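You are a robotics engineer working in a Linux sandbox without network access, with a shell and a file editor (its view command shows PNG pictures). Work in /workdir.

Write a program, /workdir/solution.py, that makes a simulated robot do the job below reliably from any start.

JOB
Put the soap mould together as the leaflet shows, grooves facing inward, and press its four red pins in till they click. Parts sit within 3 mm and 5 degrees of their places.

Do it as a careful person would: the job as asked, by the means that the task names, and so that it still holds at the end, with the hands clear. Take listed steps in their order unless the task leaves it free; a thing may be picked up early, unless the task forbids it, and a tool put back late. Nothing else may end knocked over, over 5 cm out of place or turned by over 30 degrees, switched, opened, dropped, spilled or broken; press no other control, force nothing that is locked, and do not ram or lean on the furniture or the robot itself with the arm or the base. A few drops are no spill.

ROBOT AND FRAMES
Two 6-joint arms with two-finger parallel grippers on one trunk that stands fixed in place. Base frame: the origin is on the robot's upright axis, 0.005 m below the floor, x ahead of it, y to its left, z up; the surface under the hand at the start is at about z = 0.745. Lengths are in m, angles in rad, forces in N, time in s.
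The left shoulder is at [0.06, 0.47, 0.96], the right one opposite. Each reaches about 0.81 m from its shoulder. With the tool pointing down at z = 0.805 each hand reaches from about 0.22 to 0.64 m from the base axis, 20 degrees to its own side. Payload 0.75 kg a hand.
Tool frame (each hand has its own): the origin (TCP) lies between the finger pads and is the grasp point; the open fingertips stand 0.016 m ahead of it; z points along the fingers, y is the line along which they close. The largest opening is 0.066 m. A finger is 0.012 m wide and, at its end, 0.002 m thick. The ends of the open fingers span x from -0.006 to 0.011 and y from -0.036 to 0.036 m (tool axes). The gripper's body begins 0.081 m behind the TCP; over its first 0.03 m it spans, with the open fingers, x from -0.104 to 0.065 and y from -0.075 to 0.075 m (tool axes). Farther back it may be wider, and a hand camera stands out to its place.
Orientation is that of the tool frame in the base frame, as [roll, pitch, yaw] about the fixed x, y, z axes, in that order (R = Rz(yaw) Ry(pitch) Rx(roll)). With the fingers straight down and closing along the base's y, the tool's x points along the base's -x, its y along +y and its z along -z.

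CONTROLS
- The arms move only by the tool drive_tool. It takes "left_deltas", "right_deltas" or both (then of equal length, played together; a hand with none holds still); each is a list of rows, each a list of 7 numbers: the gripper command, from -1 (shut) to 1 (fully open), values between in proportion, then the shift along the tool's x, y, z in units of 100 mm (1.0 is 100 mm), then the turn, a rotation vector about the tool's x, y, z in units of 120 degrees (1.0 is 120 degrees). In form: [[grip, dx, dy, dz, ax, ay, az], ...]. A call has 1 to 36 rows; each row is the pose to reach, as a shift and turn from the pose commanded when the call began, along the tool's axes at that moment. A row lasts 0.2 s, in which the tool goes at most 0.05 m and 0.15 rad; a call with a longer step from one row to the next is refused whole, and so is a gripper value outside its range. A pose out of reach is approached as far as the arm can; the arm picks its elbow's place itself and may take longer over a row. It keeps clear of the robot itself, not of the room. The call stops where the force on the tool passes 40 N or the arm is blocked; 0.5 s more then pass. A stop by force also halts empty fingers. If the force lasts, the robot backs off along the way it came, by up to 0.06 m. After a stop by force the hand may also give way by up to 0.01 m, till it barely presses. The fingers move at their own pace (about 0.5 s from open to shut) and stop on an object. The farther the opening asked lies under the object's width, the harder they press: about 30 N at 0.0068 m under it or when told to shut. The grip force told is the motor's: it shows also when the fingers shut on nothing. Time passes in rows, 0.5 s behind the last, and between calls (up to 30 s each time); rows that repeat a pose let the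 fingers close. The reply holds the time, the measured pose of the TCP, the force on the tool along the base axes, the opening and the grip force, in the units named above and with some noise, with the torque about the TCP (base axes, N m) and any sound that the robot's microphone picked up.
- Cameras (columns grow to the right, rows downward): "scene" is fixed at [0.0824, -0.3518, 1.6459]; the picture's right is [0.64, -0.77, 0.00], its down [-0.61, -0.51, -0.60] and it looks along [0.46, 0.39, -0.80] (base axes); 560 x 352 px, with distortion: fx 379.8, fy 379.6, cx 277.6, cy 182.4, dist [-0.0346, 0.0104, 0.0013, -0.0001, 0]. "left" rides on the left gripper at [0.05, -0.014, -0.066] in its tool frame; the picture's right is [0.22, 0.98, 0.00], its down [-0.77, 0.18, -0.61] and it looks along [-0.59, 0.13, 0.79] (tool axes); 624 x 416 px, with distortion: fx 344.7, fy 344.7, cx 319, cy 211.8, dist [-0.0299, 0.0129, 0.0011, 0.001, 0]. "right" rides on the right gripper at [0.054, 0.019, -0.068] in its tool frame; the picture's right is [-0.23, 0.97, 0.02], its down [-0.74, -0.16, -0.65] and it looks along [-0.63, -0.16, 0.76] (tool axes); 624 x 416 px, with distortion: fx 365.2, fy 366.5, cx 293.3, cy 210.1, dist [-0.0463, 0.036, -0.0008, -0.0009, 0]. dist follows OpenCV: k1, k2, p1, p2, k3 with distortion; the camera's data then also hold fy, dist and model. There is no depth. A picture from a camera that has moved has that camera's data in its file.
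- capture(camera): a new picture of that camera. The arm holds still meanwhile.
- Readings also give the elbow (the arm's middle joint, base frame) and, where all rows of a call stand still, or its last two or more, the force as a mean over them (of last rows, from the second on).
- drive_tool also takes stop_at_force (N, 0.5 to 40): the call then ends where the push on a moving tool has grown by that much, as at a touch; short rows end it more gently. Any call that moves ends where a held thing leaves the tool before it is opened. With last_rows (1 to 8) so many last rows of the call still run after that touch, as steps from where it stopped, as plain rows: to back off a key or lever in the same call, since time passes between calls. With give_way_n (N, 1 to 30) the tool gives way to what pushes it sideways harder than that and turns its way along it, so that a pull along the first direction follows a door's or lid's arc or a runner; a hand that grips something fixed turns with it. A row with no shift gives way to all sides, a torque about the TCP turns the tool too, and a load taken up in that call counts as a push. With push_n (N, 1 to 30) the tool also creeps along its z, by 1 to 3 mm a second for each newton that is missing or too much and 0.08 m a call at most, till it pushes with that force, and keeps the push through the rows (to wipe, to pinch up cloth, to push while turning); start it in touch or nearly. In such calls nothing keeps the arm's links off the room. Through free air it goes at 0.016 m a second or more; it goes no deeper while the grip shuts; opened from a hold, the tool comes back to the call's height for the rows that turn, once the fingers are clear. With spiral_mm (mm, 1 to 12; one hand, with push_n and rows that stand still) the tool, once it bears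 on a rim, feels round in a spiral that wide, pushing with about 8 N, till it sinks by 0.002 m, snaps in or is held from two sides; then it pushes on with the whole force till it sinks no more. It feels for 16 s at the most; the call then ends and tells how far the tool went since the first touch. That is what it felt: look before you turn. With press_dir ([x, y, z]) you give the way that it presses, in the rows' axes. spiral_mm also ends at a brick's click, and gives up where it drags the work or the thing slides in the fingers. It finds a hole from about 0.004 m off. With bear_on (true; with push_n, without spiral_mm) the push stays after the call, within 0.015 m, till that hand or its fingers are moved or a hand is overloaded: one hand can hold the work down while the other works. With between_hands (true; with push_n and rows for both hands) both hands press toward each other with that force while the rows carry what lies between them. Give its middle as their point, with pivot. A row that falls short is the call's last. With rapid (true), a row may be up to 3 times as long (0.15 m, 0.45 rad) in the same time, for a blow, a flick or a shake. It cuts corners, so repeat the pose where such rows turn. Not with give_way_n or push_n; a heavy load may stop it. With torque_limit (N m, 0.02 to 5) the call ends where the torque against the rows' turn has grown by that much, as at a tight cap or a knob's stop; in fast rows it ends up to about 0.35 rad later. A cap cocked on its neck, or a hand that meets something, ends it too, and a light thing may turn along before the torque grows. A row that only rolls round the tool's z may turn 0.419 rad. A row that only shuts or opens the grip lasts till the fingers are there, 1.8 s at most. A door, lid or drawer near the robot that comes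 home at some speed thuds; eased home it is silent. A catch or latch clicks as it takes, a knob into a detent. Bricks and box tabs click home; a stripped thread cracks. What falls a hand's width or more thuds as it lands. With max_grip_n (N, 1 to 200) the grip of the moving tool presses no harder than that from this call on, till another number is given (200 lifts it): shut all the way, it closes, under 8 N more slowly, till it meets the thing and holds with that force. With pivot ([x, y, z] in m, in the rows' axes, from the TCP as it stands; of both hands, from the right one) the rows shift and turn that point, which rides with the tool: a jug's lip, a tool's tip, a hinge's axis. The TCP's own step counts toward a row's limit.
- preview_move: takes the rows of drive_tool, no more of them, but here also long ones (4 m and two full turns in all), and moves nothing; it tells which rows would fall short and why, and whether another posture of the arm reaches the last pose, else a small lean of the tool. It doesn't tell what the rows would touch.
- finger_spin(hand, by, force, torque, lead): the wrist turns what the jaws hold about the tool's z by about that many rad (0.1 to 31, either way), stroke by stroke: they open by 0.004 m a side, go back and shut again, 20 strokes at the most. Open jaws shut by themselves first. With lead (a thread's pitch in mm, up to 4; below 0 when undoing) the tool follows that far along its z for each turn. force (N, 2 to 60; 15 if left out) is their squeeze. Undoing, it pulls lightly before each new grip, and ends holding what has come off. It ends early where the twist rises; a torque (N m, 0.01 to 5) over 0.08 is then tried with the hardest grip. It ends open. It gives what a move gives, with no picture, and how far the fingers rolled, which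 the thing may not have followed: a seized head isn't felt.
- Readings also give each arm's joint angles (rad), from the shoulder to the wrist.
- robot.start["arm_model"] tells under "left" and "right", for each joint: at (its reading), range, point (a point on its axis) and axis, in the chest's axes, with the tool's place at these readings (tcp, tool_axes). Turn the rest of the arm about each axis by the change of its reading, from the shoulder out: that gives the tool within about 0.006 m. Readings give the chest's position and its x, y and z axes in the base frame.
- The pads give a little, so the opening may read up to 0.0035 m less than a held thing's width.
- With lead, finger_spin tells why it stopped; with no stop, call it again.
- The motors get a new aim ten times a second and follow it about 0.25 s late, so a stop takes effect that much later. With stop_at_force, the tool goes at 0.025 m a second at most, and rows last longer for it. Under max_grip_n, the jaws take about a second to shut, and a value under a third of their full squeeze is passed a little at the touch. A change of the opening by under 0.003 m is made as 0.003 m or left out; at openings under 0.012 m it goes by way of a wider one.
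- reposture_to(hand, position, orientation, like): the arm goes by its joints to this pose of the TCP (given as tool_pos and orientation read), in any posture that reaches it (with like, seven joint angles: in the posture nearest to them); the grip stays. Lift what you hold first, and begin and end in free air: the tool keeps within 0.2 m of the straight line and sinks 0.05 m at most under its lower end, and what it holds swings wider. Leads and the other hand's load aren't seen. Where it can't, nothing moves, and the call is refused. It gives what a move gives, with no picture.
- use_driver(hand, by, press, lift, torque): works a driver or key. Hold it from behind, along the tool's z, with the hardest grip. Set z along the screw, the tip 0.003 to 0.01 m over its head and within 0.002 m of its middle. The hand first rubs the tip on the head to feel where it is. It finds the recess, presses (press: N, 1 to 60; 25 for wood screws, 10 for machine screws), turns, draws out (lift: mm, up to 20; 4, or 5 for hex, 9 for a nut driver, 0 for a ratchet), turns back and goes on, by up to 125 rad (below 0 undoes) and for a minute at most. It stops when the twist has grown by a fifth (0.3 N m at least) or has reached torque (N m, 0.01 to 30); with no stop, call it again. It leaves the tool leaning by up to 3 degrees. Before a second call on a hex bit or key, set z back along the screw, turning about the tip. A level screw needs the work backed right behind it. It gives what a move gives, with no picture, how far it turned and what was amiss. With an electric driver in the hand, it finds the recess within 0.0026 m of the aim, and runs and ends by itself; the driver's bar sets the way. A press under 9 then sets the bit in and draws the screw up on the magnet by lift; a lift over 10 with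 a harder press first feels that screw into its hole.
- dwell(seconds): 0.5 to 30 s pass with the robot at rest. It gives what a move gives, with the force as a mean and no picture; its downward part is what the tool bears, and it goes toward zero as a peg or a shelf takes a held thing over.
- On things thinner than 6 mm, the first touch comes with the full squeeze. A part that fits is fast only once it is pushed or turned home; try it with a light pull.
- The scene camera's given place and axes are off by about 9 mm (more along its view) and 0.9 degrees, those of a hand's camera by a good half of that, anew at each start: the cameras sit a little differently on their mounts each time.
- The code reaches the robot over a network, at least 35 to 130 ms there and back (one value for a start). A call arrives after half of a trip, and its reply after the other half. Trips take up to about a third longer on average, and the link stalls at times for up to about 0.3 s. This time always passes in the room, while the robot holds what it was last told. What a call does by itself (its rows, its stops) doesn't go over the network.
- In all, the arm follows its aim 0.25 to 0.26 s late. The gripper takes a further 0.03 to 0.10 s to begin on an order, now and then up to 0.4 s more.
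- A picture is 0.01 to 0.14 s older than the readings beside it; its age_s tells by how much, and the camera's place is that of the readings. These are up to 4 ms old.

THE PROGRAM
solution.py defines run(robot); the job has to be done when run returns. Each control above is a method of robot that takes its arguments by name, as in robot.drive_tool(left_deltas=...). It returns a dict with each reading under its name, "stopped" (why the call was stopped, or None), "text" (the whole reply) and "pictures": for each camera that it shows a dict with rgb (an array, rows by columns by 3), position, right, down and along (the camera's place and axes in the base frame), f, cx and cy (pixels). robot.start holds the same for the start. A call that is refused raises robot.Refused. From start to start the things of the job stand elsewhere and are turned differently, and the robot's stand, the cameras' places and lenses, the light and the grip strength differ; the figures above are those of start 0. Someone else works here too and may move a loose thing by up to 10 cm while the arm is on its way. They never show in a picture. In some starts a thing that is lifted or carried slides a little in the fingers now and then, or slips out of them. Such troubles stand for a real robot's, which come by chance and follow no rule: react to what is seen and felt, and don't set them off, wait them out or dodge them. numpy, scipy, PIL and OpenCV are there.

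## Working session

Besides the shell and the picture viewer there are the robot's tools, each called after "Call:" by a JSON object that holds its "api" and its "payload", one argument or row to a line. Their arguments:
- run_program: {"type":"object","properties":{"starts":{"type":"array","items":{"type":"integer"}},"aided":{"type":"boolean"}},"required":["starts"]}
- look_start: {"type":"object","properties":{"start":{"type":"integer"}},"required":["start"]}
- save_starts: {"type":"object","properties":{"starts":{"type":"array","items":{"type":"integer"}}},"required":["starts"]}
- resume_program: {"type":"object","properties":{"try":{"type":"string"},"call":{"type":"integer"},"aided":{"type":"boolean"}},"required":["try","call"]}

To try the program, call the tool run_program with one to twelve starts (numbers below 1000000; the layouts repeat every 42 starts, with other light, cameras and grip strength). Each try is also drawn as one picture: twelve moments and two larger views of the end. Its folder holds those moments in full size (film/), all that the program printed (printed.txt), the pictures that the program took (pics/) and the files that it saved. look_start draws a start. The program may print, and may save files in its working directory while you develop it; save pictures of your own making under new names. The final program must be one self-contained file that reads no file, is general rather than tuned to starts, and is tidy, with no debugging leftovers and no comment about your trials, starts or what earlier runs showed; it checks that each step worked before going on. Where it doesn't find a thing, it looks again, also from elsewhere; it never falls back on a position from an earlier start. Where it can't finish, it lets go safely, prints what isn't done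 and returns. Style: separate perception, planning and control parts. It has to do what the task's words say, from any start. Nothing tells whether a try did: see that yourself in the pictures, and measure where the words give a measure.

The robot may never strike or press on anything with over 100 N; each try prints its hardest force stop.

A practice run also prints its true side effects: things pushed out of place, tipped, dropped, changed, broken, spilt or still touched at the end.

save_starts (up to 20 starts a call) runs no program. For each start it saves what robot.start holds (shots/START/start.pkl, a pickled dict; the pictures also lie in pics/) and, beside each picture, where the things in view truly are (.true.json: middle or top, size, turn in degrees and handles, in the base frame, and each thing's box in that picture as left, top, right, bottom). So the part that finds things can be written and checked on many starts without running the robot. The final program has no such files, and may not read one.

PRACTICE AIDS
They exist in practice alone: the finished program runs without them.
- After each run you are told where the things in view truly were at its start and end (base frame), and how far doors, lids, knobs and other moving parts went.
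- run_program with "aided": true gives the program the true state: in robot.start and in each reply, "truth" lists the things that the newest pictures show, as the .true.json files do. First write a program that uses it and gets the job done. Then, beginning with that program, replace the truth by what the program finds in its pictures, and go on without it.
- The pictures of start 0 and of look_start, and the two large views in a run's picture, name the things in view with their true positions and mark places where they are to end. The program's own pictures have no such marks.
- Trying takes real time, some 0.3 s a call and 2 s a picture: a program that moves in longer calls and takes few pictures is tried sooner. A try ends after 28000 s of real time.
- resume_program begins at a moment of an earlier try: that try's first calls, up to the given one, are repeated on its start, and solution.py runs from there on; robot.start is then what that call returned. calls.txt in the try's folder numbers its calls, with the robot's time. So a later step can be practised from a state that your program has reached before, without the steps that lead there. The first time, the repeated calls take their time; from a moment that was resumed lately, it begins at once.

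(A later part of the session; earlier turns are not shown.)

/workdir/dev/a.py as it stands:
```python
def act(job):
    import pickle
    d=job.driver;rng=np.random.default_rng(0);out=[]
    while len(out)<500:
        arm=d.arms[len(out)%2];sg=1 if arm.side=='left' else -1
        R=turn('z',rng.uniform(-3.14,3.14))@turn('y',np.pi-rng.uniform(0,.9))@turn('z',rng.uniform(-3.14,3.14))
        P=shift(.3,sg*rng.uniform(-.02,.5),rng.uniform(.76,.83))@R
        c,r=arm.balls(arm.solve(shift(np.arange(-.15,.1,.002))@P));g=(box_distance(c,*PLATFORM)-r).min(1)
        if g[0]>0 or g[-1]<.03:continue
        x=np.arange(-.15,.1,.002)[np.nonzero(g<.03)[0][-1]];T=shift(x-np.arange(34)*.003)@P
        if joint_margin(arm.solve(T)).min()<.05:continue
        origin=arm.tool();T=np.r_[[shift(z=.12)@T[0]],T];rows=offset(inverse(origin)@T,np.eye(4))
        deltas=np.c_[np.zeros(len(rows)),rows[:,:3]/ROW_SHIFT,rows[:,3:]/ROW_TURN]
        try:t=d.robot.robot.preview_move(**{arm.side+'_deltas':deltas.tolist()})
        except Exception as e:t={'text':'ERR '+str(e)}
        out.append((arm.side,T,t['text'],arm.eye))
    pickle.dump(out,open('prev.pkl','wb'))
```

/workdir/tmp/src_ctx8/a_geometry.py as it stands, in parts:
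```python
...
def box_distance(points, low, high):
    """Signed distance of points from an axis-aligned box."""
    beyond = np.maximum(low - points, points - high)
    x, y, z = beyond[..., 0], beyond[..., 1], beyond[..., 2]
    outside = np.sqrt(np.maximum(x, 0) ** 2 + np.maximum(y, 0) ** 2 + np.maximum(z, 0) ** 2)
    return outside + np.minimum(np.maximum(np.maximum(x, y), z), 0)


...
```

```bash
cd /workdir && sed -i '/^g=box_distance/,$d' tmp/a.py && cat >> tmp/a.py <<'E'
grp=np.array([0,0,0,1,1,1]*2+[2]+[3]*12+[4]*3+[5]*5+[4]*7)
def gap(p,C):
    return (box_distance(C,np.array([-1,-1,0]),np.array([p[0]-p[2],1,p[1]-p[2]]))-p[2]-r-np.r_[0,p[3:]][grp])
for free_r in(0,1):
  for z0 in(.8,.83):
    f=lambda p:np.r_[gap(p,C).min(1),p[3:]*(.05 if free_r else 100)]
    s=least_squares(f,[.18,z0,.01,0,0,0,0,0],loss='soft_l1',f_scale=.002,bounds=([0,0,0]+[-1]*5,1));print(s.x*1e3,np.percentile(gap(s.x,C).min(1)*1e3,[1,5,25,50,75,95,99,100]))
g=gap(s.x,C);k=g.argmin(1)
for kk in range(6):
    m=grp[k]==kk
    if m.any():print(kk,m.sum(),np.percentile(g.min(1)[m]*1e3,[3,50,97]))
E
python tmp/a.py | tail -11
```

```text
 [101.13 203.43 863.  ]]
[182.32 823.09   0.     0.01  -0.    -0.    -0.    -0.  ] [-13.99 -12.11  -5.56   0.13   2.85   6.5    9.62  12.29]
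[182.32 823.09   0.     0.01  -0.    -0.     0.    -0.  ] [-13.99 -12.11  -5.56   0.13   2.85   6.5    9.62  12.29]
[181.5  833.82   7.59   1.06 -12.12 -10.94  -4.79 -11.14] [-14.82 -11.19  -3.13   0.27   2.51   5.     5.82   7.14]
[181.69 834.83   9.92   0.97 -12.45 -11.02  -5.42 -11.34] [-14.98 -11.26  -3.22   0.26   2.46   4.85   5.95   7.39]
0 131 [-11.64   0.26   4.29]
1 195 [-13.43   0.38   5.74]
2 16 [-8.22  0.58  4.06]
3 27 [-3.49  0.07  4.47]
4 1 [-0.01 -0.01 -0.01]
5 22 [-1.91 -0.33  4.96]
```

```bash
cd /workdir && df -h . | tail -1 && wc -l src/* && cat src/a_geometry.py src/b_robot.py src/c_parts.py
```

```text
/dev/vda        252G   25G   58G  30% /
   113 src/a_geometry.py
   128 src/b_robot.py
   347 src/c_parts.py
   296 src/d_vision.py
   334 src/e_finding.py
   168 src/f_tracking.py
   176 src/g_planning.py
   395 src/h_routes.py
   229 src/i_driver.py
   389 src/j_skills.py
   186 src/k_job.py
  2761 total
"""Assembles the soap mould: long walls, short walls, pins, long dividers, short dividers.

Both arms are first calibrated on pictures of the mould's base. One hand then carries each part,
by way of the table or of the other hand where reach demands it, while the free hand's camera
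watches it into its place.

Sections: geometry, models, perception, planning, control, and the job itself.
"""
import itertools
from contextlib import suppress
from dataclasses import dataclass

import cv2
import numpy as np
from scipy.optimize import least_squares, linear_sum_assignment
from scipy.spatial.transform import Rotation

MM = 1e-3
DEG = np.pi / 180
SIDES = ("left", "right")


class Setback(Exception):
    """A step did not work out; the caller may look again and retry."""


# ==================================================================================================
# Geometry: poses are 4 x 4 matrices; a twist is a shift and a rotation vector along the base axes
# ==================================================================================================

def frame(rotation=np.eye(3), position=(0, 0, 0)):
    rotation, position = np.asarray(rotation), np.asarray(position)
    pose = np.zeros(np.broadcast_shapes(rotation.shape[:-2], position.shape[:-1]) + (4, 4))
    pose[..., :3, :3], pose[..., :3, 3], pose[..., 3, 3] = rotation, position, 1
    return pose


def shift(x=0.0, y=0.0, z=0.0):
    return frame(position=np.stack(np.broadcast_arrays(x, y, z), -1))


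def turn(axis, angle):
    i, j = {"x": (1, 2), "y": (2, 0), "z": (0, 1)}[axis]
    pose = np.zeros(np.shape(angle) + (4, 4)) + np.eye(4)
    pose[..., i, i] = pose[..., j, j] = np.cos(angle)
    pose[..., j, i], pose[..., i, j] = np.sin(angle), -np.sin(angle)
    return pose


def inverse(pose):
    back = np.swapaxes(pose[..., :3, :3], -1, -2)
    return frame(back, -(back @ pose[..., :3, 3:])[..., 0])


def apply(pose, points):
    """Points (n x 3, or a single one) carried by a pose or by each of a stack of poses."""
    points = np.asarray(points, float)
    if points.ndim == 1:
        return pose[..., :3, :3] @ points + pose[..., :3, 3]
    return points @ np.swapaxes(pose[..., :3, :3], -1, -2) + pose[..., None, :3, 3]


def nudge(pose, twist):
    """The pose shifted, and turned about its own origin, by a twist."""
    twist = np.asarray(twist, float)
    spin = Rotation.from_rotvec(twist[..., 3:]).as_matrix()
    return frame(spin @ pose[..., :3, :3], pose[..., :3, 3] + twist[..., :3])


def offset(pose, origin):
    """The twist that nudges origin to pose."""
    spin = Rotation.from_matrix(pose[..., :3, :3] @ np.swapaxes(origin[..., :3, :3], -1, -2))
    return np.concatenate([pose[..., :3, 3] - origin[..., :3, 3], spin.as_rotvec()], -1)


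def length(vectors):
    return np.linalg.norm(vectors, axis=-1)


def unit(vectors):
    return vectors / (length(vectors)[..., None] + 1e-12)


def grid(*axes):
    """All combinations of the given values, one to a row."""
    return np.stack(np.meshgrid(*axes, indexing="ij"), -1).reshape(-1, len(axes))


def span(reach, step):
    """Evenly spaced values from -reach to reach, with 0 among them."""
    count = int(round(reach / step))
    return np.arange(-count, count + 1) * step


def yaw_of(pose):
    return np.arctan2(pose[..., 1, 0], pose[..., 0, 0])


def box_distance(points, low, high):
    """Signed distance of points from an axis-aligned box."""
    beyond = np.maximum(low - points, points - high)
    x, y, z = beyond[..., 0], beyond[..., 1], beyond[..., 2]
    outside = np.sqrt(np.maximum(x, 0) ** 2 + np.maximum(y, 0) ** 2 + np.maximum(z, 0) ** 2)
    return outside + np.minimum(np.maximum(np.maximum(x, y), z), 0)


def box_entry(origin, rays, low, high):
    """How far rays go till they enter an axis-aligned box (inf if never), and the same per axis."""
    a, b = (low - origin) / rays, (high - origin) / rays
    near, far = np.minimum(a, b), np.maximum(a, b)
    enter = np.maximum(np.maximum(near[..., 0], near[..., 1]), near[..., 2])
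    leave = np.minimum(np.minimum(far[..., 0], far[..., 1]), far[..., 2])
    return np.where((enter < leave) & (leave > 0), enter, np.inf), near
# ==================================================================================================
# Models: the arms and hands
# ==================================================================================================

SHOULDER = {"left": (0.06, 0.47, 0.96), "right": (0.06, -0.47, 0.96)}
UPPER_ARM, ELBOW_CRANK, FOREARM, WRIST_TO_TCP = 0.30585, 0.19595, 0.3, 0.1998
JOINT_LOW = np.array([-1.9, -1.0, 0.48, -2.4, 0.28, -2.97])  # well off the ends and singularities
JOINT_HIGH = np.array([1.9, 1.2, 2.6, 2.4, 2.12, 2.97])
REST = np.array([0, -0.4, 2.15, 0, 1.3, 0])  # a posture out of the way
PLATFORM = np.array([[-1, -1, 0], [0.16, 1, 0.84]])  # the box that carries the shoulders
FINGERTIP = 0.016  # ahead of the TCP
FULL_OPENING, EMPTY_OPENING = 0.066, 0.0009

# Expected size of the errors that calibration finds: joint zeros, shoulder mount, camera mount.
ERROR_SPREAD = np.array([0.012] * 3 + [0.035] * 3 + [0.005, 0.005, 0.002, 0.004, 0.004]
                        + [0.005] * 3 + [0.005] * 3)

# Cross-sections of a finger: z, half width, inner face, outer face (from the edge of the opening).
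FINGER = np.array([[16, 6, 0, 2.2], [0, 12, 1.2, 7.5], [-20, 20, 2.8, 14], [-42, 29, 4.5, 21],
                   [-55, 28, 5.5, 25], [-62, 20, 5.5, 25], [-73, 20, 5.5, 25]]) * MM
FINGER_BALLS = np.array([[0, 2, 10, 8], [0, 4, -1, 12], [0, 7, -15, 17], [-10, 11, -34, 18],
                         [10, 11, -34, 18], [0, 14, -58, 26]]) * MM
# Balls (x, y, z, radius) round the gripper's rail, its motor, the wrist and the spare camera.
HAND_BALLS = np.array(
    [[x, y, -85, 19] for x in (-14, 12) for y in (-62, -37, -12, 12, 37, 62)]
    + [[-14, 0, -116, 32], [0, 0, -155, 42], [0, 0, -200, 40], [-55, 0, -125, 18]]
    + [[x, y, z, 17] for x, z in ((-103, -112), (-82, -121)) for y in (-11, 11)]) * MM


def link_frames(joints):
    """The frames of the six joints and of the TCP, from the shoulder."""
    q = np.moveaxis(np.asarray(joints), -1, 0)
    steps = (turn("z", q[0]), turn("y", q[1] + ELBOW_CRANK),
             shift(z=UPPER_ARM) @ turn("y", q[2] - ELBOW_CRANK), shift(z=FOREARM) @ turn("z", q[3]),
             turn("y", q[4]), turn("z", q[5]), shift(z=WRIST_TO_TCP))
    return list(itertools.accumulate(steps, np.matmul))


def solve_joints(tcp):
    """Elbow-up joint angles for TCP poses from the shoulder; the arm is straight where too short."""
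    wrist = tcp[..., :3, 3] - WRIST_TO_TCP * tcp[..., :3, 2]
    x, y, z = np.moveaxis(wrist, -1, 0)
    cosine = (x * x + y * y + z * z - UPPER_ARM ** 2 - FOREARM ** 2) / (2 * UPPER_ARM * FOREARM)
    waist, bend = np.arctan2(y, x), np.arccos(np.clip(cosine, -1, 1))
    lean = (np.arctan2(np.hypot(x, y), z)
            - np.arctan2(FOREARM * np.sin(bend), UPPER_ARM + FOREARM * np.cos(bend)))
    rest = turn("y", -lean - bend) @ turn("z", -waist) @ tcp
    return np.stack([waist, lean - ELBOW_CRANK, bend + ELBOW_CRANK,
                     np.arctan2(rest[..., 1, 2], rest[..., 0, 2]),
                     np.arccos(np.clip(rest[..., 2, 2], -1, 1)),
                     np.arctan2(rest[..., 2, 1], -rest[..., 2, 0])], -1)


def joint_margin(joints):
    """How far the tightest joint lies inside its working range."""
    return np.minimum(joints - JOINT_LOW, JOINT_HIGH - joints).min(-1)


def finger_points(opening, heights):
    """Points on the edges of the two fingers (2 x n x 3) at these heights along the tool's z."""
    half, inner, outer = (np.interp(-heights, -FINGER[:, 0], FINGER[:, k]) for k in (1, 2, 3))
    points = np.concatenate([np.c_[x, y + opening / 2, heights]
                             for x in (-half, half) for y in (inner, outer)])
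    return np.array([points, points * [1, -1, 1]])


class Arm:
    """What is known of one arm: its calibration and its present posture."""

    def __init__(self, side, eye, picture):
        self.side, self.nominal_eye = side, eye
        self.picture = picture  # any one from its camera, for the lens's data
        self.joints = np.zeros(6)
        self.opening = FULL_OPENING
        self.load, self.hold = None, np.eye(4)  # the part in the hand, and its pose from the TCP
        self.failures = 0  # setbacks with the present grasp
        self.set_errors(np.zeros(len(ERROR_SPREAD)))

    @property
    def rest(self):
        """The posture out of the way, turned a little inward."""
        return REST - [0.15 * np.sign(SHOULDER[self.side][1]), 0, 0, 0, 0, 0]

    def set_errors(self, errors):
        self.errors = errors
        self.mount = nudge(shift(*SHOULDER[self.side]), np.r_[errors[6:11], 0])
        self.eye = nudge(self.nominal_eye, errors[11:])

    def tool(self, joints=None):
        """Where the TCP truly is at these joint readings."""
        joints = self.joints if joints is None else joints
        return self.mount @ link_frames(joints + self.errors[:6])[-1]

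    def camera(self, joints=None):
        return self.tool(joints) @ self.eye

    def solve(self, tool):
        return solve_joints(inverse(self.mount) @ tool) - self.errors[:6]

    def jacobian(self, point):
        """The twist (6 x 6, about a point) that each joint gives in the present posture."""
        links = self.mount @ np.array(link_frames(self.joints + self.errors[:6])[:6])
        axes = links[range(6), :3, [2, 1, 1, 2, 1, 2]]
        return np.c_[np.cross(axes, point - links[:, :3, 3]), axes].T

    def hand_balls(self, opening):
        """Balls (x, y, z, radius) round the hand, in the tool's frame; the fingers' come first."""
        fingers = FINGER_BALLS + [0, opening / 2, 0, 0]
        camera = np.r_[apply(self.eye, [0, 0, -0.012]), 0.016]
        return np.vstack([fingers, fingers * [1, -1, 1, 1], camera, HAND_BALLS])

    def clears(self, part, grasps):
        """For which grasps, given in the part's frame, the hand's body stays off the part."""
        body = self.hand_balls(0)[2 * len(FINGER_BALLS):]
        return (part.distance(apply(part.pose @ grasps, body[:, :3])) - body[:, 3]).min(1) > 0.004

    def balls(self, joints=None, opening=None, loaded=False):
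        """Centres and radii of coarse balls round the whole arm, in one posture or in many."""
        joints = self.joints if joints is None else joints
        hand = self.hand_balls(self.opening if opening is None else opening)
        if loaded and self.load:
            load = self.load.balls()
            hand = np.r_[hand, np.c_[apply(self.hold, load[:, :3]), load[:, 3]]]
        links = link_frames(joints + self.errors[:6])
        forearm = np.outer(np.linspace(0, 0.85 * FOREARM, 7), [0, 0, 1])
        centres = np.concatenate([apply(self.mount @ links[-1], hand[:, :3]),
                                  apply(self.mount @ links[2], forearm)], -2)
        return centres, np.r_[hand[:, 3], [0.045] * len(forearm)]
# ==================================================================================================
# Models: the kit. Measures are in mm; all of them scale together by a factor that is measured.
# A flat part has x along it, z up and its origin under its middle; a wall's grooves face +y.
# A pin has its origin at its point and z toward its head.
# ==================================================================================================

BOARD, LINER = (287.4, 222.3, 16.75), (212.0, 148.6, 3.9)
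CORNER_X, CORNER_Y = 114.0, 82.3  # the pins' holes
WALL_THICKNESS, WALL_HEIGHT = 15.3, 41.8
NOTCH_WIDTH, NOTCH_DEPTH = 17.15, 21.5
GROOVE_WIDTH, GROOVE_DEPTH = 4.4, 3.83
LONG_GROOVES, SHORT_GROOVES = (-64.5, -21.5, 21.5, 64.5), (-25.4, 25.4)
DIVIDER_THICKNESS, DIVIDER_HEIGHT, SLOT_WIDTH, SLOT_DEPTH = 3.0, 36.9, 3.6, 19.3
PIN_LENGTH, PIN_RADIUS, HEAD_LENGTH, HEAD_RADIUS = 70.0, 3.55, 18.3, 9.55
PIN_SLOPE = (HEAD_RADIUS - PIN_RADIUS) / (PIN_LENGTH - HEAD_LENGTH)  # of a pin that lies flat
PIN_RIMS = ((1.8, 0.0, "steel", -90, -20),  # radius, z, material, how the faces below and above it slope
            (9.2, 52.0, "red", -90, 0), (9.55, 67.0, "red", 0, 45), (6.6, 70.0, "red", 45, 90))
BLOCK, HOLDER = (172.3, 34.3, 32.0), (176.3, 95.6, 18.6)
HOLDER_FLOOR = 8.8
LEAFLET, LEAFLET_LEAN = (460.0, 30.0, 350.0), 33 * DEG  # generous: it is only to be kept clear of

COLOURS = {"mat": (95, 140, 105), "wall": (230, 170, 105), "board": (185, 128, 90),
           "white": (235, 235, 232), "blue": (95, 160, 215), "red": (220, 50, 60),
           "steel": (190, 185, 180), "block": (125, 90, 70), "holder": (80, 60, 52),
           "hole": (45, 30, 20)}
MATERIAL = {name: index for index, name in enumerate(COLOURS)}
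UNPAINTED = -1


def edge_samples(points, tangents, weight, paint=UNPAINTED):
    """Rows of point, tangent, weight, and the material that is known to lie on the left."""
    rows = np.empty((len(points), 8))
    rows[:, :3], rows[:, 3:6], rows[:, 6], rows[:, 7] = points * MM, tangents, weight, paint
    return rows


def circle(count):
    """Radial and tangential unit vectors round the z axis."""
    spokes = turn("z", np.arange(count) * 2 * np.pi / count)
    return spokes[:, :3, 0], spokes[:, :3, 1]


class Shape:
    """A rigid shape: boxes that fill it, and sample points on its edges."""
    softness = 0.0  # how blurred its edges look

    def __init__(self):
        self.boxes = np.empty((0, 2, 3))
        self.materials = np.empty(0, int)
        self.samples = np.empty((0, 8))

    def outline(self, eye):
        """The edge samples that may show from this point of view."""
        return self.samples

    def add_box(self, low, high, material):
        self.boxes = np.concatenate([self.boxes, np.array([[low, high]]) * MM])
        self.materials = np.append(self.materials, MATERIAL[material])
        self.low, self.high = self.boxes[:, 0].min(0), self.boxes[:, 1].max(0)

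    def add_edge(self, start, end, weight, trim):
        size, along = length(end - start), unit(end - start)
        trim = min(trim, size / 2)
        count = max(1, round((size - 2 * trim) / (1.2 if size < 6 else 2 if size < 20 else 4)))
        places = trim + (np.arange(count) + 0.5) / count * (size - 2 * trim)
        self.samples = np.r_[self.samples, edge_samples(start + np.outer(places, along), along, weight)]

    def add_holes(self, centres, radius):
        radial, tangent = circle(14)
        rims = [edge_samples(c + radius * radial, tangent, 1.5, MATERIAL["hole"]) for c in centres]
        self.samples = np.vstack([self.samples, *rims])
        return self

    def add_solid(self, size, material, cuts=(), floor=0.0, trim=1.0, top=1.0, foot=0.3, upright=1.0):
        """A block less some box-shaped cuts; top, foot and upright weigh its kinds of edges."""
        low = np.array([-size[0] / 2, -size[1] / 2, floor])
        bounds = np.clip(np.reshape([(low, low + size), *cuts], (-1, 3)), low, low + size)
        planes = [np.unique(column) for column in bounds.T]
        middles = np.stack(np.meshgrid(*[(p[1:] + p[:-1]) / 2 for p in planes], indexing="ij"), -1)
        filled = np.ones(middles.shape[:3], bool)
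        for cut_low, cut_high in cuts:
            filled &= ~((middles > cut_low) & (middles < cut_high)).all(-1)
        for i, layer in enumerate(filled):
            j, k = np.nonzero(layer)
            self.add_box((planes[0][i], planes[1][j.min()], planes[2][k.min()]),
                         (planes[0][i + 1], planes[1][j.max() + 1], planes[2][k.max() + 1]), material)
        for axis in range(3):
            cells = np.moveaxis(np.pad(filled, 1), axis, 2).astype(int)
            convex = cells[1:, 1:] + cells[:-1, 1:] + cells[1:, :-1] + cells[:-1, :-1] == 1
            ends = np.argwhere(np.diff(convex, axis=2))
            ends = np.insert(ends[:, :2], axis, ends[:, 2], axis=1)
            for start, end in np.stack([planes[k][ends[:, k]] for k in range(3)], -1).reshape(-1, 2, 3):
                weight = upright if axis == 2 else foot if start[2] == floor else top
                if weight:
                    self.add_edge(start, end, weight, trim)
        return self


class PinShape(Shape):
    """A round pin, whose outline depends on the point of view."""
    softness = 0.8 * MM

    def __init__(self):
        super().__init__()
        neck, head = PIN_LENGTH - HEAD_LENGTH, 0.95 * HEAD_RADIUS
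        self.add_box((-PIN_RADIUS, -PIN_RADIUS, 0), (PIN_RADIUS, PIN_RADIUS, neck), "steel")
        self.add_box((-head, -head, neck), (head, head, PIN_LENGTH), "red")

    def outline(self, eye):
        eye, neck, up = eye / MM, PIN_LENGTH - HEAD_LENGTH, np.array([0, 0, 1.0])
        facing, rows = unit(eye * [1, 1, 0]), []
        for sign in (-1, 1):
            aside = sign * np.cross(up, facing)
            shaft = PIN_RADIUS * aside + np.outer(np.arange(6, neck - 1, 1.5), up)
            to_head, rays = (neck + HEAD_LENGTH / 2) * up - shaft, unit(eye - shaft)
            clear = length(np.cross(to_head, rays)) > 1.3 * HEAD_RADIUS
            rows.append(edge_samples(shaft[clear], sign * up, 0.5, MATERIAL["steel"]))
            flank = HEAD_RADIUS * aside + np.outer(np.arange(neck + 2, PIN_LENGTH - 3.5, 1.2), up)
            rows.append(edge_samples(flank, sign * up, 1.0, MATERIAL["red"]))
        for radius, height, material, *slopes in PIN_RIMS:
            radial, tangent = circle(int(8 + 3.4 * radius))
            rim = radius * radial + height * up
            lower, upper = (((np.cos(slope) * radial + np.sin(slope) * up) * (eye - rim)).sum(1) > 0
                            for slope in np.radians(slopes))
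            shows = (lower != upper) & ((height > neck + 2) | (radial @ facing > -0.9))
            way = np.where(upper, 1, -1)[shows, None]
            rows.append(edge_samples(rim[shows], way * tangent[shows], 1.0, MATERIAL[material]))
        return np.vstack(rows)


def wall_shape(size, corner, grooves, notch_up):
    cuts = [((x - GROOVE_WIDTH / 2, WALL_THICKNESS / 2 - GROOVE_DEPTH, -1),
             (x + GROOVE_WIDTH / 2, 99, 99)) for x in grooves]
    bottom, top = (WALL_HEIGHT - NOTCH_DEPTH, 99) if notch_up else (-1, NOTCH_DEPTH)
    cuts += [((x - NOTCH_WIDTH / 2, -99, bottom), (x + NOTCH_WIDTH / 2, 99, top))
             for x in (-corner, corner)]
    shape = Shape().add_solid((size, WALL_THICKNESS, WALL_HEIGHT), "wall", cuts)
    return shape.add_holes(grid((-corner, corner), [0], [bottom if notch_up else WALL_HEIGHT]), 4.3)


def divider_shape(size, material, slots, slots_up):
    bottom, top = (DIVIDER_HEIGHT - SLOT_DEPTH, 99) if slots_up else (-1, SLOT_DEPTH)
    cuts = [((x - SLOT_WIDTH / 2, -99, bottom), (x + SLOT_WIDTH / 2, 99, top)) for x in slots]
    return Shape().add_solid((size, DIVIDER_THICKNESS, DIVIDER_HEIGHT), material, cuts)


SHAPES = {
    "base": Shape().add_solid(BOARD, "board", trim=8, top=0.6, foot=0.25, upright=0)
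                   .add_solid(LINER, "white", floor=BOARD[2], trim=3, foot=0, upright=0)
                   .add_holes(grid((-CORNER_X, CORNER_X), (-CORNER_Y, CORNER_Y), [BOARD[2]]), 4.0),
    "long wall": wall_shape(270.0, CORNER_X, LONG_GROOVES, True),
    "short wall": wall_shape(206.5, CORNER_Y, SHORT_GROOVES, False),
    "long divider": divider_shape(218.2, "white", LONG_GROOVES, True),
    "short divider": divider_shape(154.9, "blue", SHORT_GROOVES, False),
    "pin": PinShape(),
    "block": Shape().add_solid(BLOCK, "block", trim=4, upright=0)
                    .add_holes(grid(LONG_GROOVES, [0], [BLOCK[2]]), 4.15),
    "holder": Shape().add_solid(HOLDER, "holder", trim=4, top=0.5, foot=0.15, upright=0),
    "leaflet": Shape().add_solid(LEAFLET, "white", top=0, foot=0, upright=0),
}


def seat(x, y, z, degrees=0):
    return shift(x * MM, y * MM, z * MM) @ turn("z", degrees * DEG)


# Where the parts belong on the base, in the leaflet's order. The base's +y points away from the robot.
SEATS = {
    "long wall": [seat(0, CORNER_Y, BOARD[2], 180), seat(0, -CORNER_Y, BOARD[2])],
    "short wall": [seat(CORNER_X, 0, BOARD[2], 90), seat(-CORNER_X, 0, BOARD[2], -90)],
    "pin": [seat(x, y, BOARD[2] + WALL_HEIGHT + HEAD_LENGTH - PIN_LENGTH)
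            for y in (CORNER_Y, -CORNER_Y) for x in (-CORNER_X, CORNER_X)],
    "long divider": [seat(0, y, BOARD[2] + LINER[2]) for y in SHORT_GROOVES[::-1]],
    "short divider": [seat(x, 0, BOARD[2] + LINER[2], 90) for x in LONG_GROOVES],
}
# The heights over its seat at which each kind has to slip into, or past, the parts of another kind.
LAP, SHAFT, WELL = WALL_HEIGHT - NOTCH_DEPTH, PIN_LENGTH - HEAD_LENGTH, WALL_HEIGHT - LINER[2]
GATES = {
    "long wall": ((LINER[2], "base"),),
    "short wall": ((WALL_HEIGHT, "long wall"), (LAP, "long wall"), (LINER[2], "base")),
    "pin": ((SHAFT, "short wall"),),
    "long divider": ((WELL, "short wall"),),
    "short divider": ((WELL, "long wall"), (DIVIDER_HEIGHT - SLOT_DEPTH, "long divider")),
}


class Part:
    """One thing on the table, where it is believed to be."""

    def __init__(self, kind, pose, scale, seat=None):
        self.kind, self.pose, self.scale = kind, pose, scale
        self.seat = seat  # its index in SEATS once it is in the mould
        self.checked = False  # whether it has been seen to sit there properly
        self.quality = 1.0  # of the fit by which it was found

    @property
    def shape(self):
        return SHAPES[self.kind]

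    @property
    def size(self):
        return (self.shape.high - self.shape.low) * self.scale

    @property
    def middle(self):
        return apply(self.pose, [0, 0, self.size[2] / 2])

    @property
    def top(self):
        return apply(self.pose, [0, 0, self.size[2]])

    @property
    def marks(self):
        """The points, in its own frame, by which its place is judged: the leading ones, then its top."""
        x, _, z = self.size
        ends = [[0, 0, 0]] if self.kind == "pin" else [[-x / 2, 0, 0], [x / 2, 0, 0]]
        return np.array(ends + [[0, 0, z]])

    def balls(self):
        """Balls (x, y, z, radius) that roughly fill the part, in its own frame."""
        x, y, z = self.size
        if self.kind == "pin":
            shaft = [[0, 0, h, PIN_RADIUS] for h in range(3, 52, 8)]
            head = [0, 0, PIN_LENGTH - HEAD_LENGTH / 2, HEAD_RADIUS]
            return np.array(shaft + [head]) * MM * self.scale
        radius = min(y, z) / 2
        rows = [np.linspace(radius, side - radius, int((side - 2 * radius) / 0.014 + 1.9))
                for side in (x, y, z)]
        return grid(*rows, [radius]) - [x / 2, y / 2, 0, 0]

    def gap_to(self, other):
        balls = self.balls()
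        return (other.distance(apply(self.pose, balls[:, :3])) - balls[:, 3]).min()

    def distance(self, points):
        """Signed distance of points from the part, leaving out its notches and grooves."""
        local = apply(inverse(self.pose), points) / self.scale
        shape = self.shape
        boxes = shape.boxes if len(shape.boxes) <= 2 else [(shape.low, shape.high)]
        return np.minimum.reduce([box_distance(local, *box) for box in boxes]) * self.scale


class Bench:
    """The robot's arms, the table and the things on it."""

    def __init__(self, arms, table):
        self.arms, self.table = arms, table
        self.base, self.parts = None, []
        self.home = None  # the base's pose at the start
        self.outline = None  # of the table's top
        self.fence = np.array([0.2, -0.98, 0]), 0.62  # a wary guess at the room's wall, till it is seen
        self.setbacks, self.dice = 0, np.random.default_rng(0)

    def other(self, arm):
        return self.arms[arm is self.arms[0]]

    @property
    def mould(self):
        return [self.base] + [part for part in self.parts if part.seat is not None]

    @property
    def resting(self):
        return [part for part in self.parts if all(part is not arm.load for arm in self.arms)]

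    @property
    def loose(self):
        return [part for part in self.resting if part.seat is None and part.kind not in ("base", "leaflet")]

    @property
    def open_seats(self):
        taken = [(part.kind, part.seat) for part in self.parts if part.checked]
        return [(kind, k) for kind in SEATS for k in range(len(SEATS[kind])) if (kind, k) not in taken]

    @property
    def due_seats(self):
        """The open seats whose turn it is."""
        return [seat for seat in self.open_seats if seat[0] == self.open_seats[0][0]]

    def whim(self, count):
        """Random costs, growing with the setbacks in a row, so that a plan that failed isn't repeated."""
        return self.setbacks * self.dice.random(count)

    def inset(self, point):
        """How far a point lies inside the table's outline."""
        return cv2.pointPolygonTest(self.outline, (float(point[0]), float(point[1])), True)

    def seat_pose(self, kind, index):
        local = SEATS[kind][index]
        return self.base.pose @ frame(local[:3, :3], local[:3, 3] * self.base.scale)

    def misses(self, part):
        """How far a seated part's marks are off their places, along the seat's axes."""
        return apply(inverse(self.seat_pose(part.kind, part.seat)) @ part.pose, part.marks) - part.marks

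    def sits(self, part):
        """Whether a seated part is near enough its place; all but bare long walls are held in it if down."""
        bare = part.kind == "long wall" and self.is_free(part)
        return (np.abs(self.misses(part)) / MM < ((1.6, 2.6, 2.4) if bare else (5, 5, 2.4))).all()

    def is_free(self, part):
        """Whether a seated part could be taken out again."""
        covered = any(mate == part.kind for other in self.mould[1:] for _, mate in GATES[other.kind])
        return not covered and part.kind != "pin"

    def judge(self, part):
        """Counts a part that has been measured in its seat as done, as yet to be pressed, or as loose."""
        note("PLACED", part.kind, part.seat, self.sits(part), self.misses(part) / MM)  #DBG
        if part.kind == "pin":
            *aside, height = self.misses(part)[0] / MM
            stays = length(aside) < 5
            part.checked = stays and height < (2.5 if part.checked else 1.0)
        else:
            stays = part.checked = self.sits(part) or not self.is_free(part)
        part.seat = part.seat if stays else None

    def crossings(self, kind, index, gate):
        """Where a seat meets the parts at one of its gates: the points as they should be and as they are."""
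        seat, (height, mate_kind), pairs = self.seat_pose(kind, index), gate, []
        if mate_kind == "base":
            reach = np.abs(SEATS[kind][index][:3, 0]) @ LINER / 2
            return np.array([apply(seat, grid((-reach, reach), [0], [height]) * MM * self.base.scale)] * 2)
        for mate in self.mould[1:]:
            home = self.seat_pose(mate.kind, mate.seat)
            along, across, up = apply(inverse(home) @ seat, [0, 0, height * MM * mate.scale])
            if mate.kind == mate_kind and (kind != "pin" or abs(across) < 0.01):
                pairs.append([apply(pose, [along, 0, up]) for pose in (home, mate.pose)])
        return np.swapaxes(pairs, 0, 1)

    def berth(self, kind, index, gate):
        """A seat's pose, moved with the parts that it meets at one of its gates."""
        points = self.crossings(kind, index, gate)[..., :2]
        (proper, actual), lines = points.mean(1), (points[:, -1] - points[:, 0]) @ [1, 1j]
        motion = shift(*actual) @ turn("z", np.angle(lines[1] * lines[0].conj())) @ shift(*-proper)
        return motion @ self.seat_pose(kind, index)

    def clearance(self, centres, radii, ignore=(), table=True):
        """How far each set of balls stays from the furniture and the resting things."""
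        gaps = np.minimum(centres[..., 2] - self.table if table else 1.0, box_distance(centres, *PLATFORM))
        gaps = np.minimum(gaps, self.fence[1] - centres @ self.fence[0])
        for part in self.resting:
            if part not in ignore:
                corners = apply(part.pose, grid(*zip(part.shape.low, part.shape.high)) * part.scale)
                low, high = corners.min(0) - 0.08, corners.max(0) + 0.08
                near = (centres[..., 2] < high[2]) & (centres[..., 0] > low[0])
                near &= (centres[..., 1] > low[1]) & (centres[..., 1] < high[1])
                gaps[near] = np.minimum(gaps[near], part.distance(centres[near]))
        return (gaps - radii).min(-1)
```

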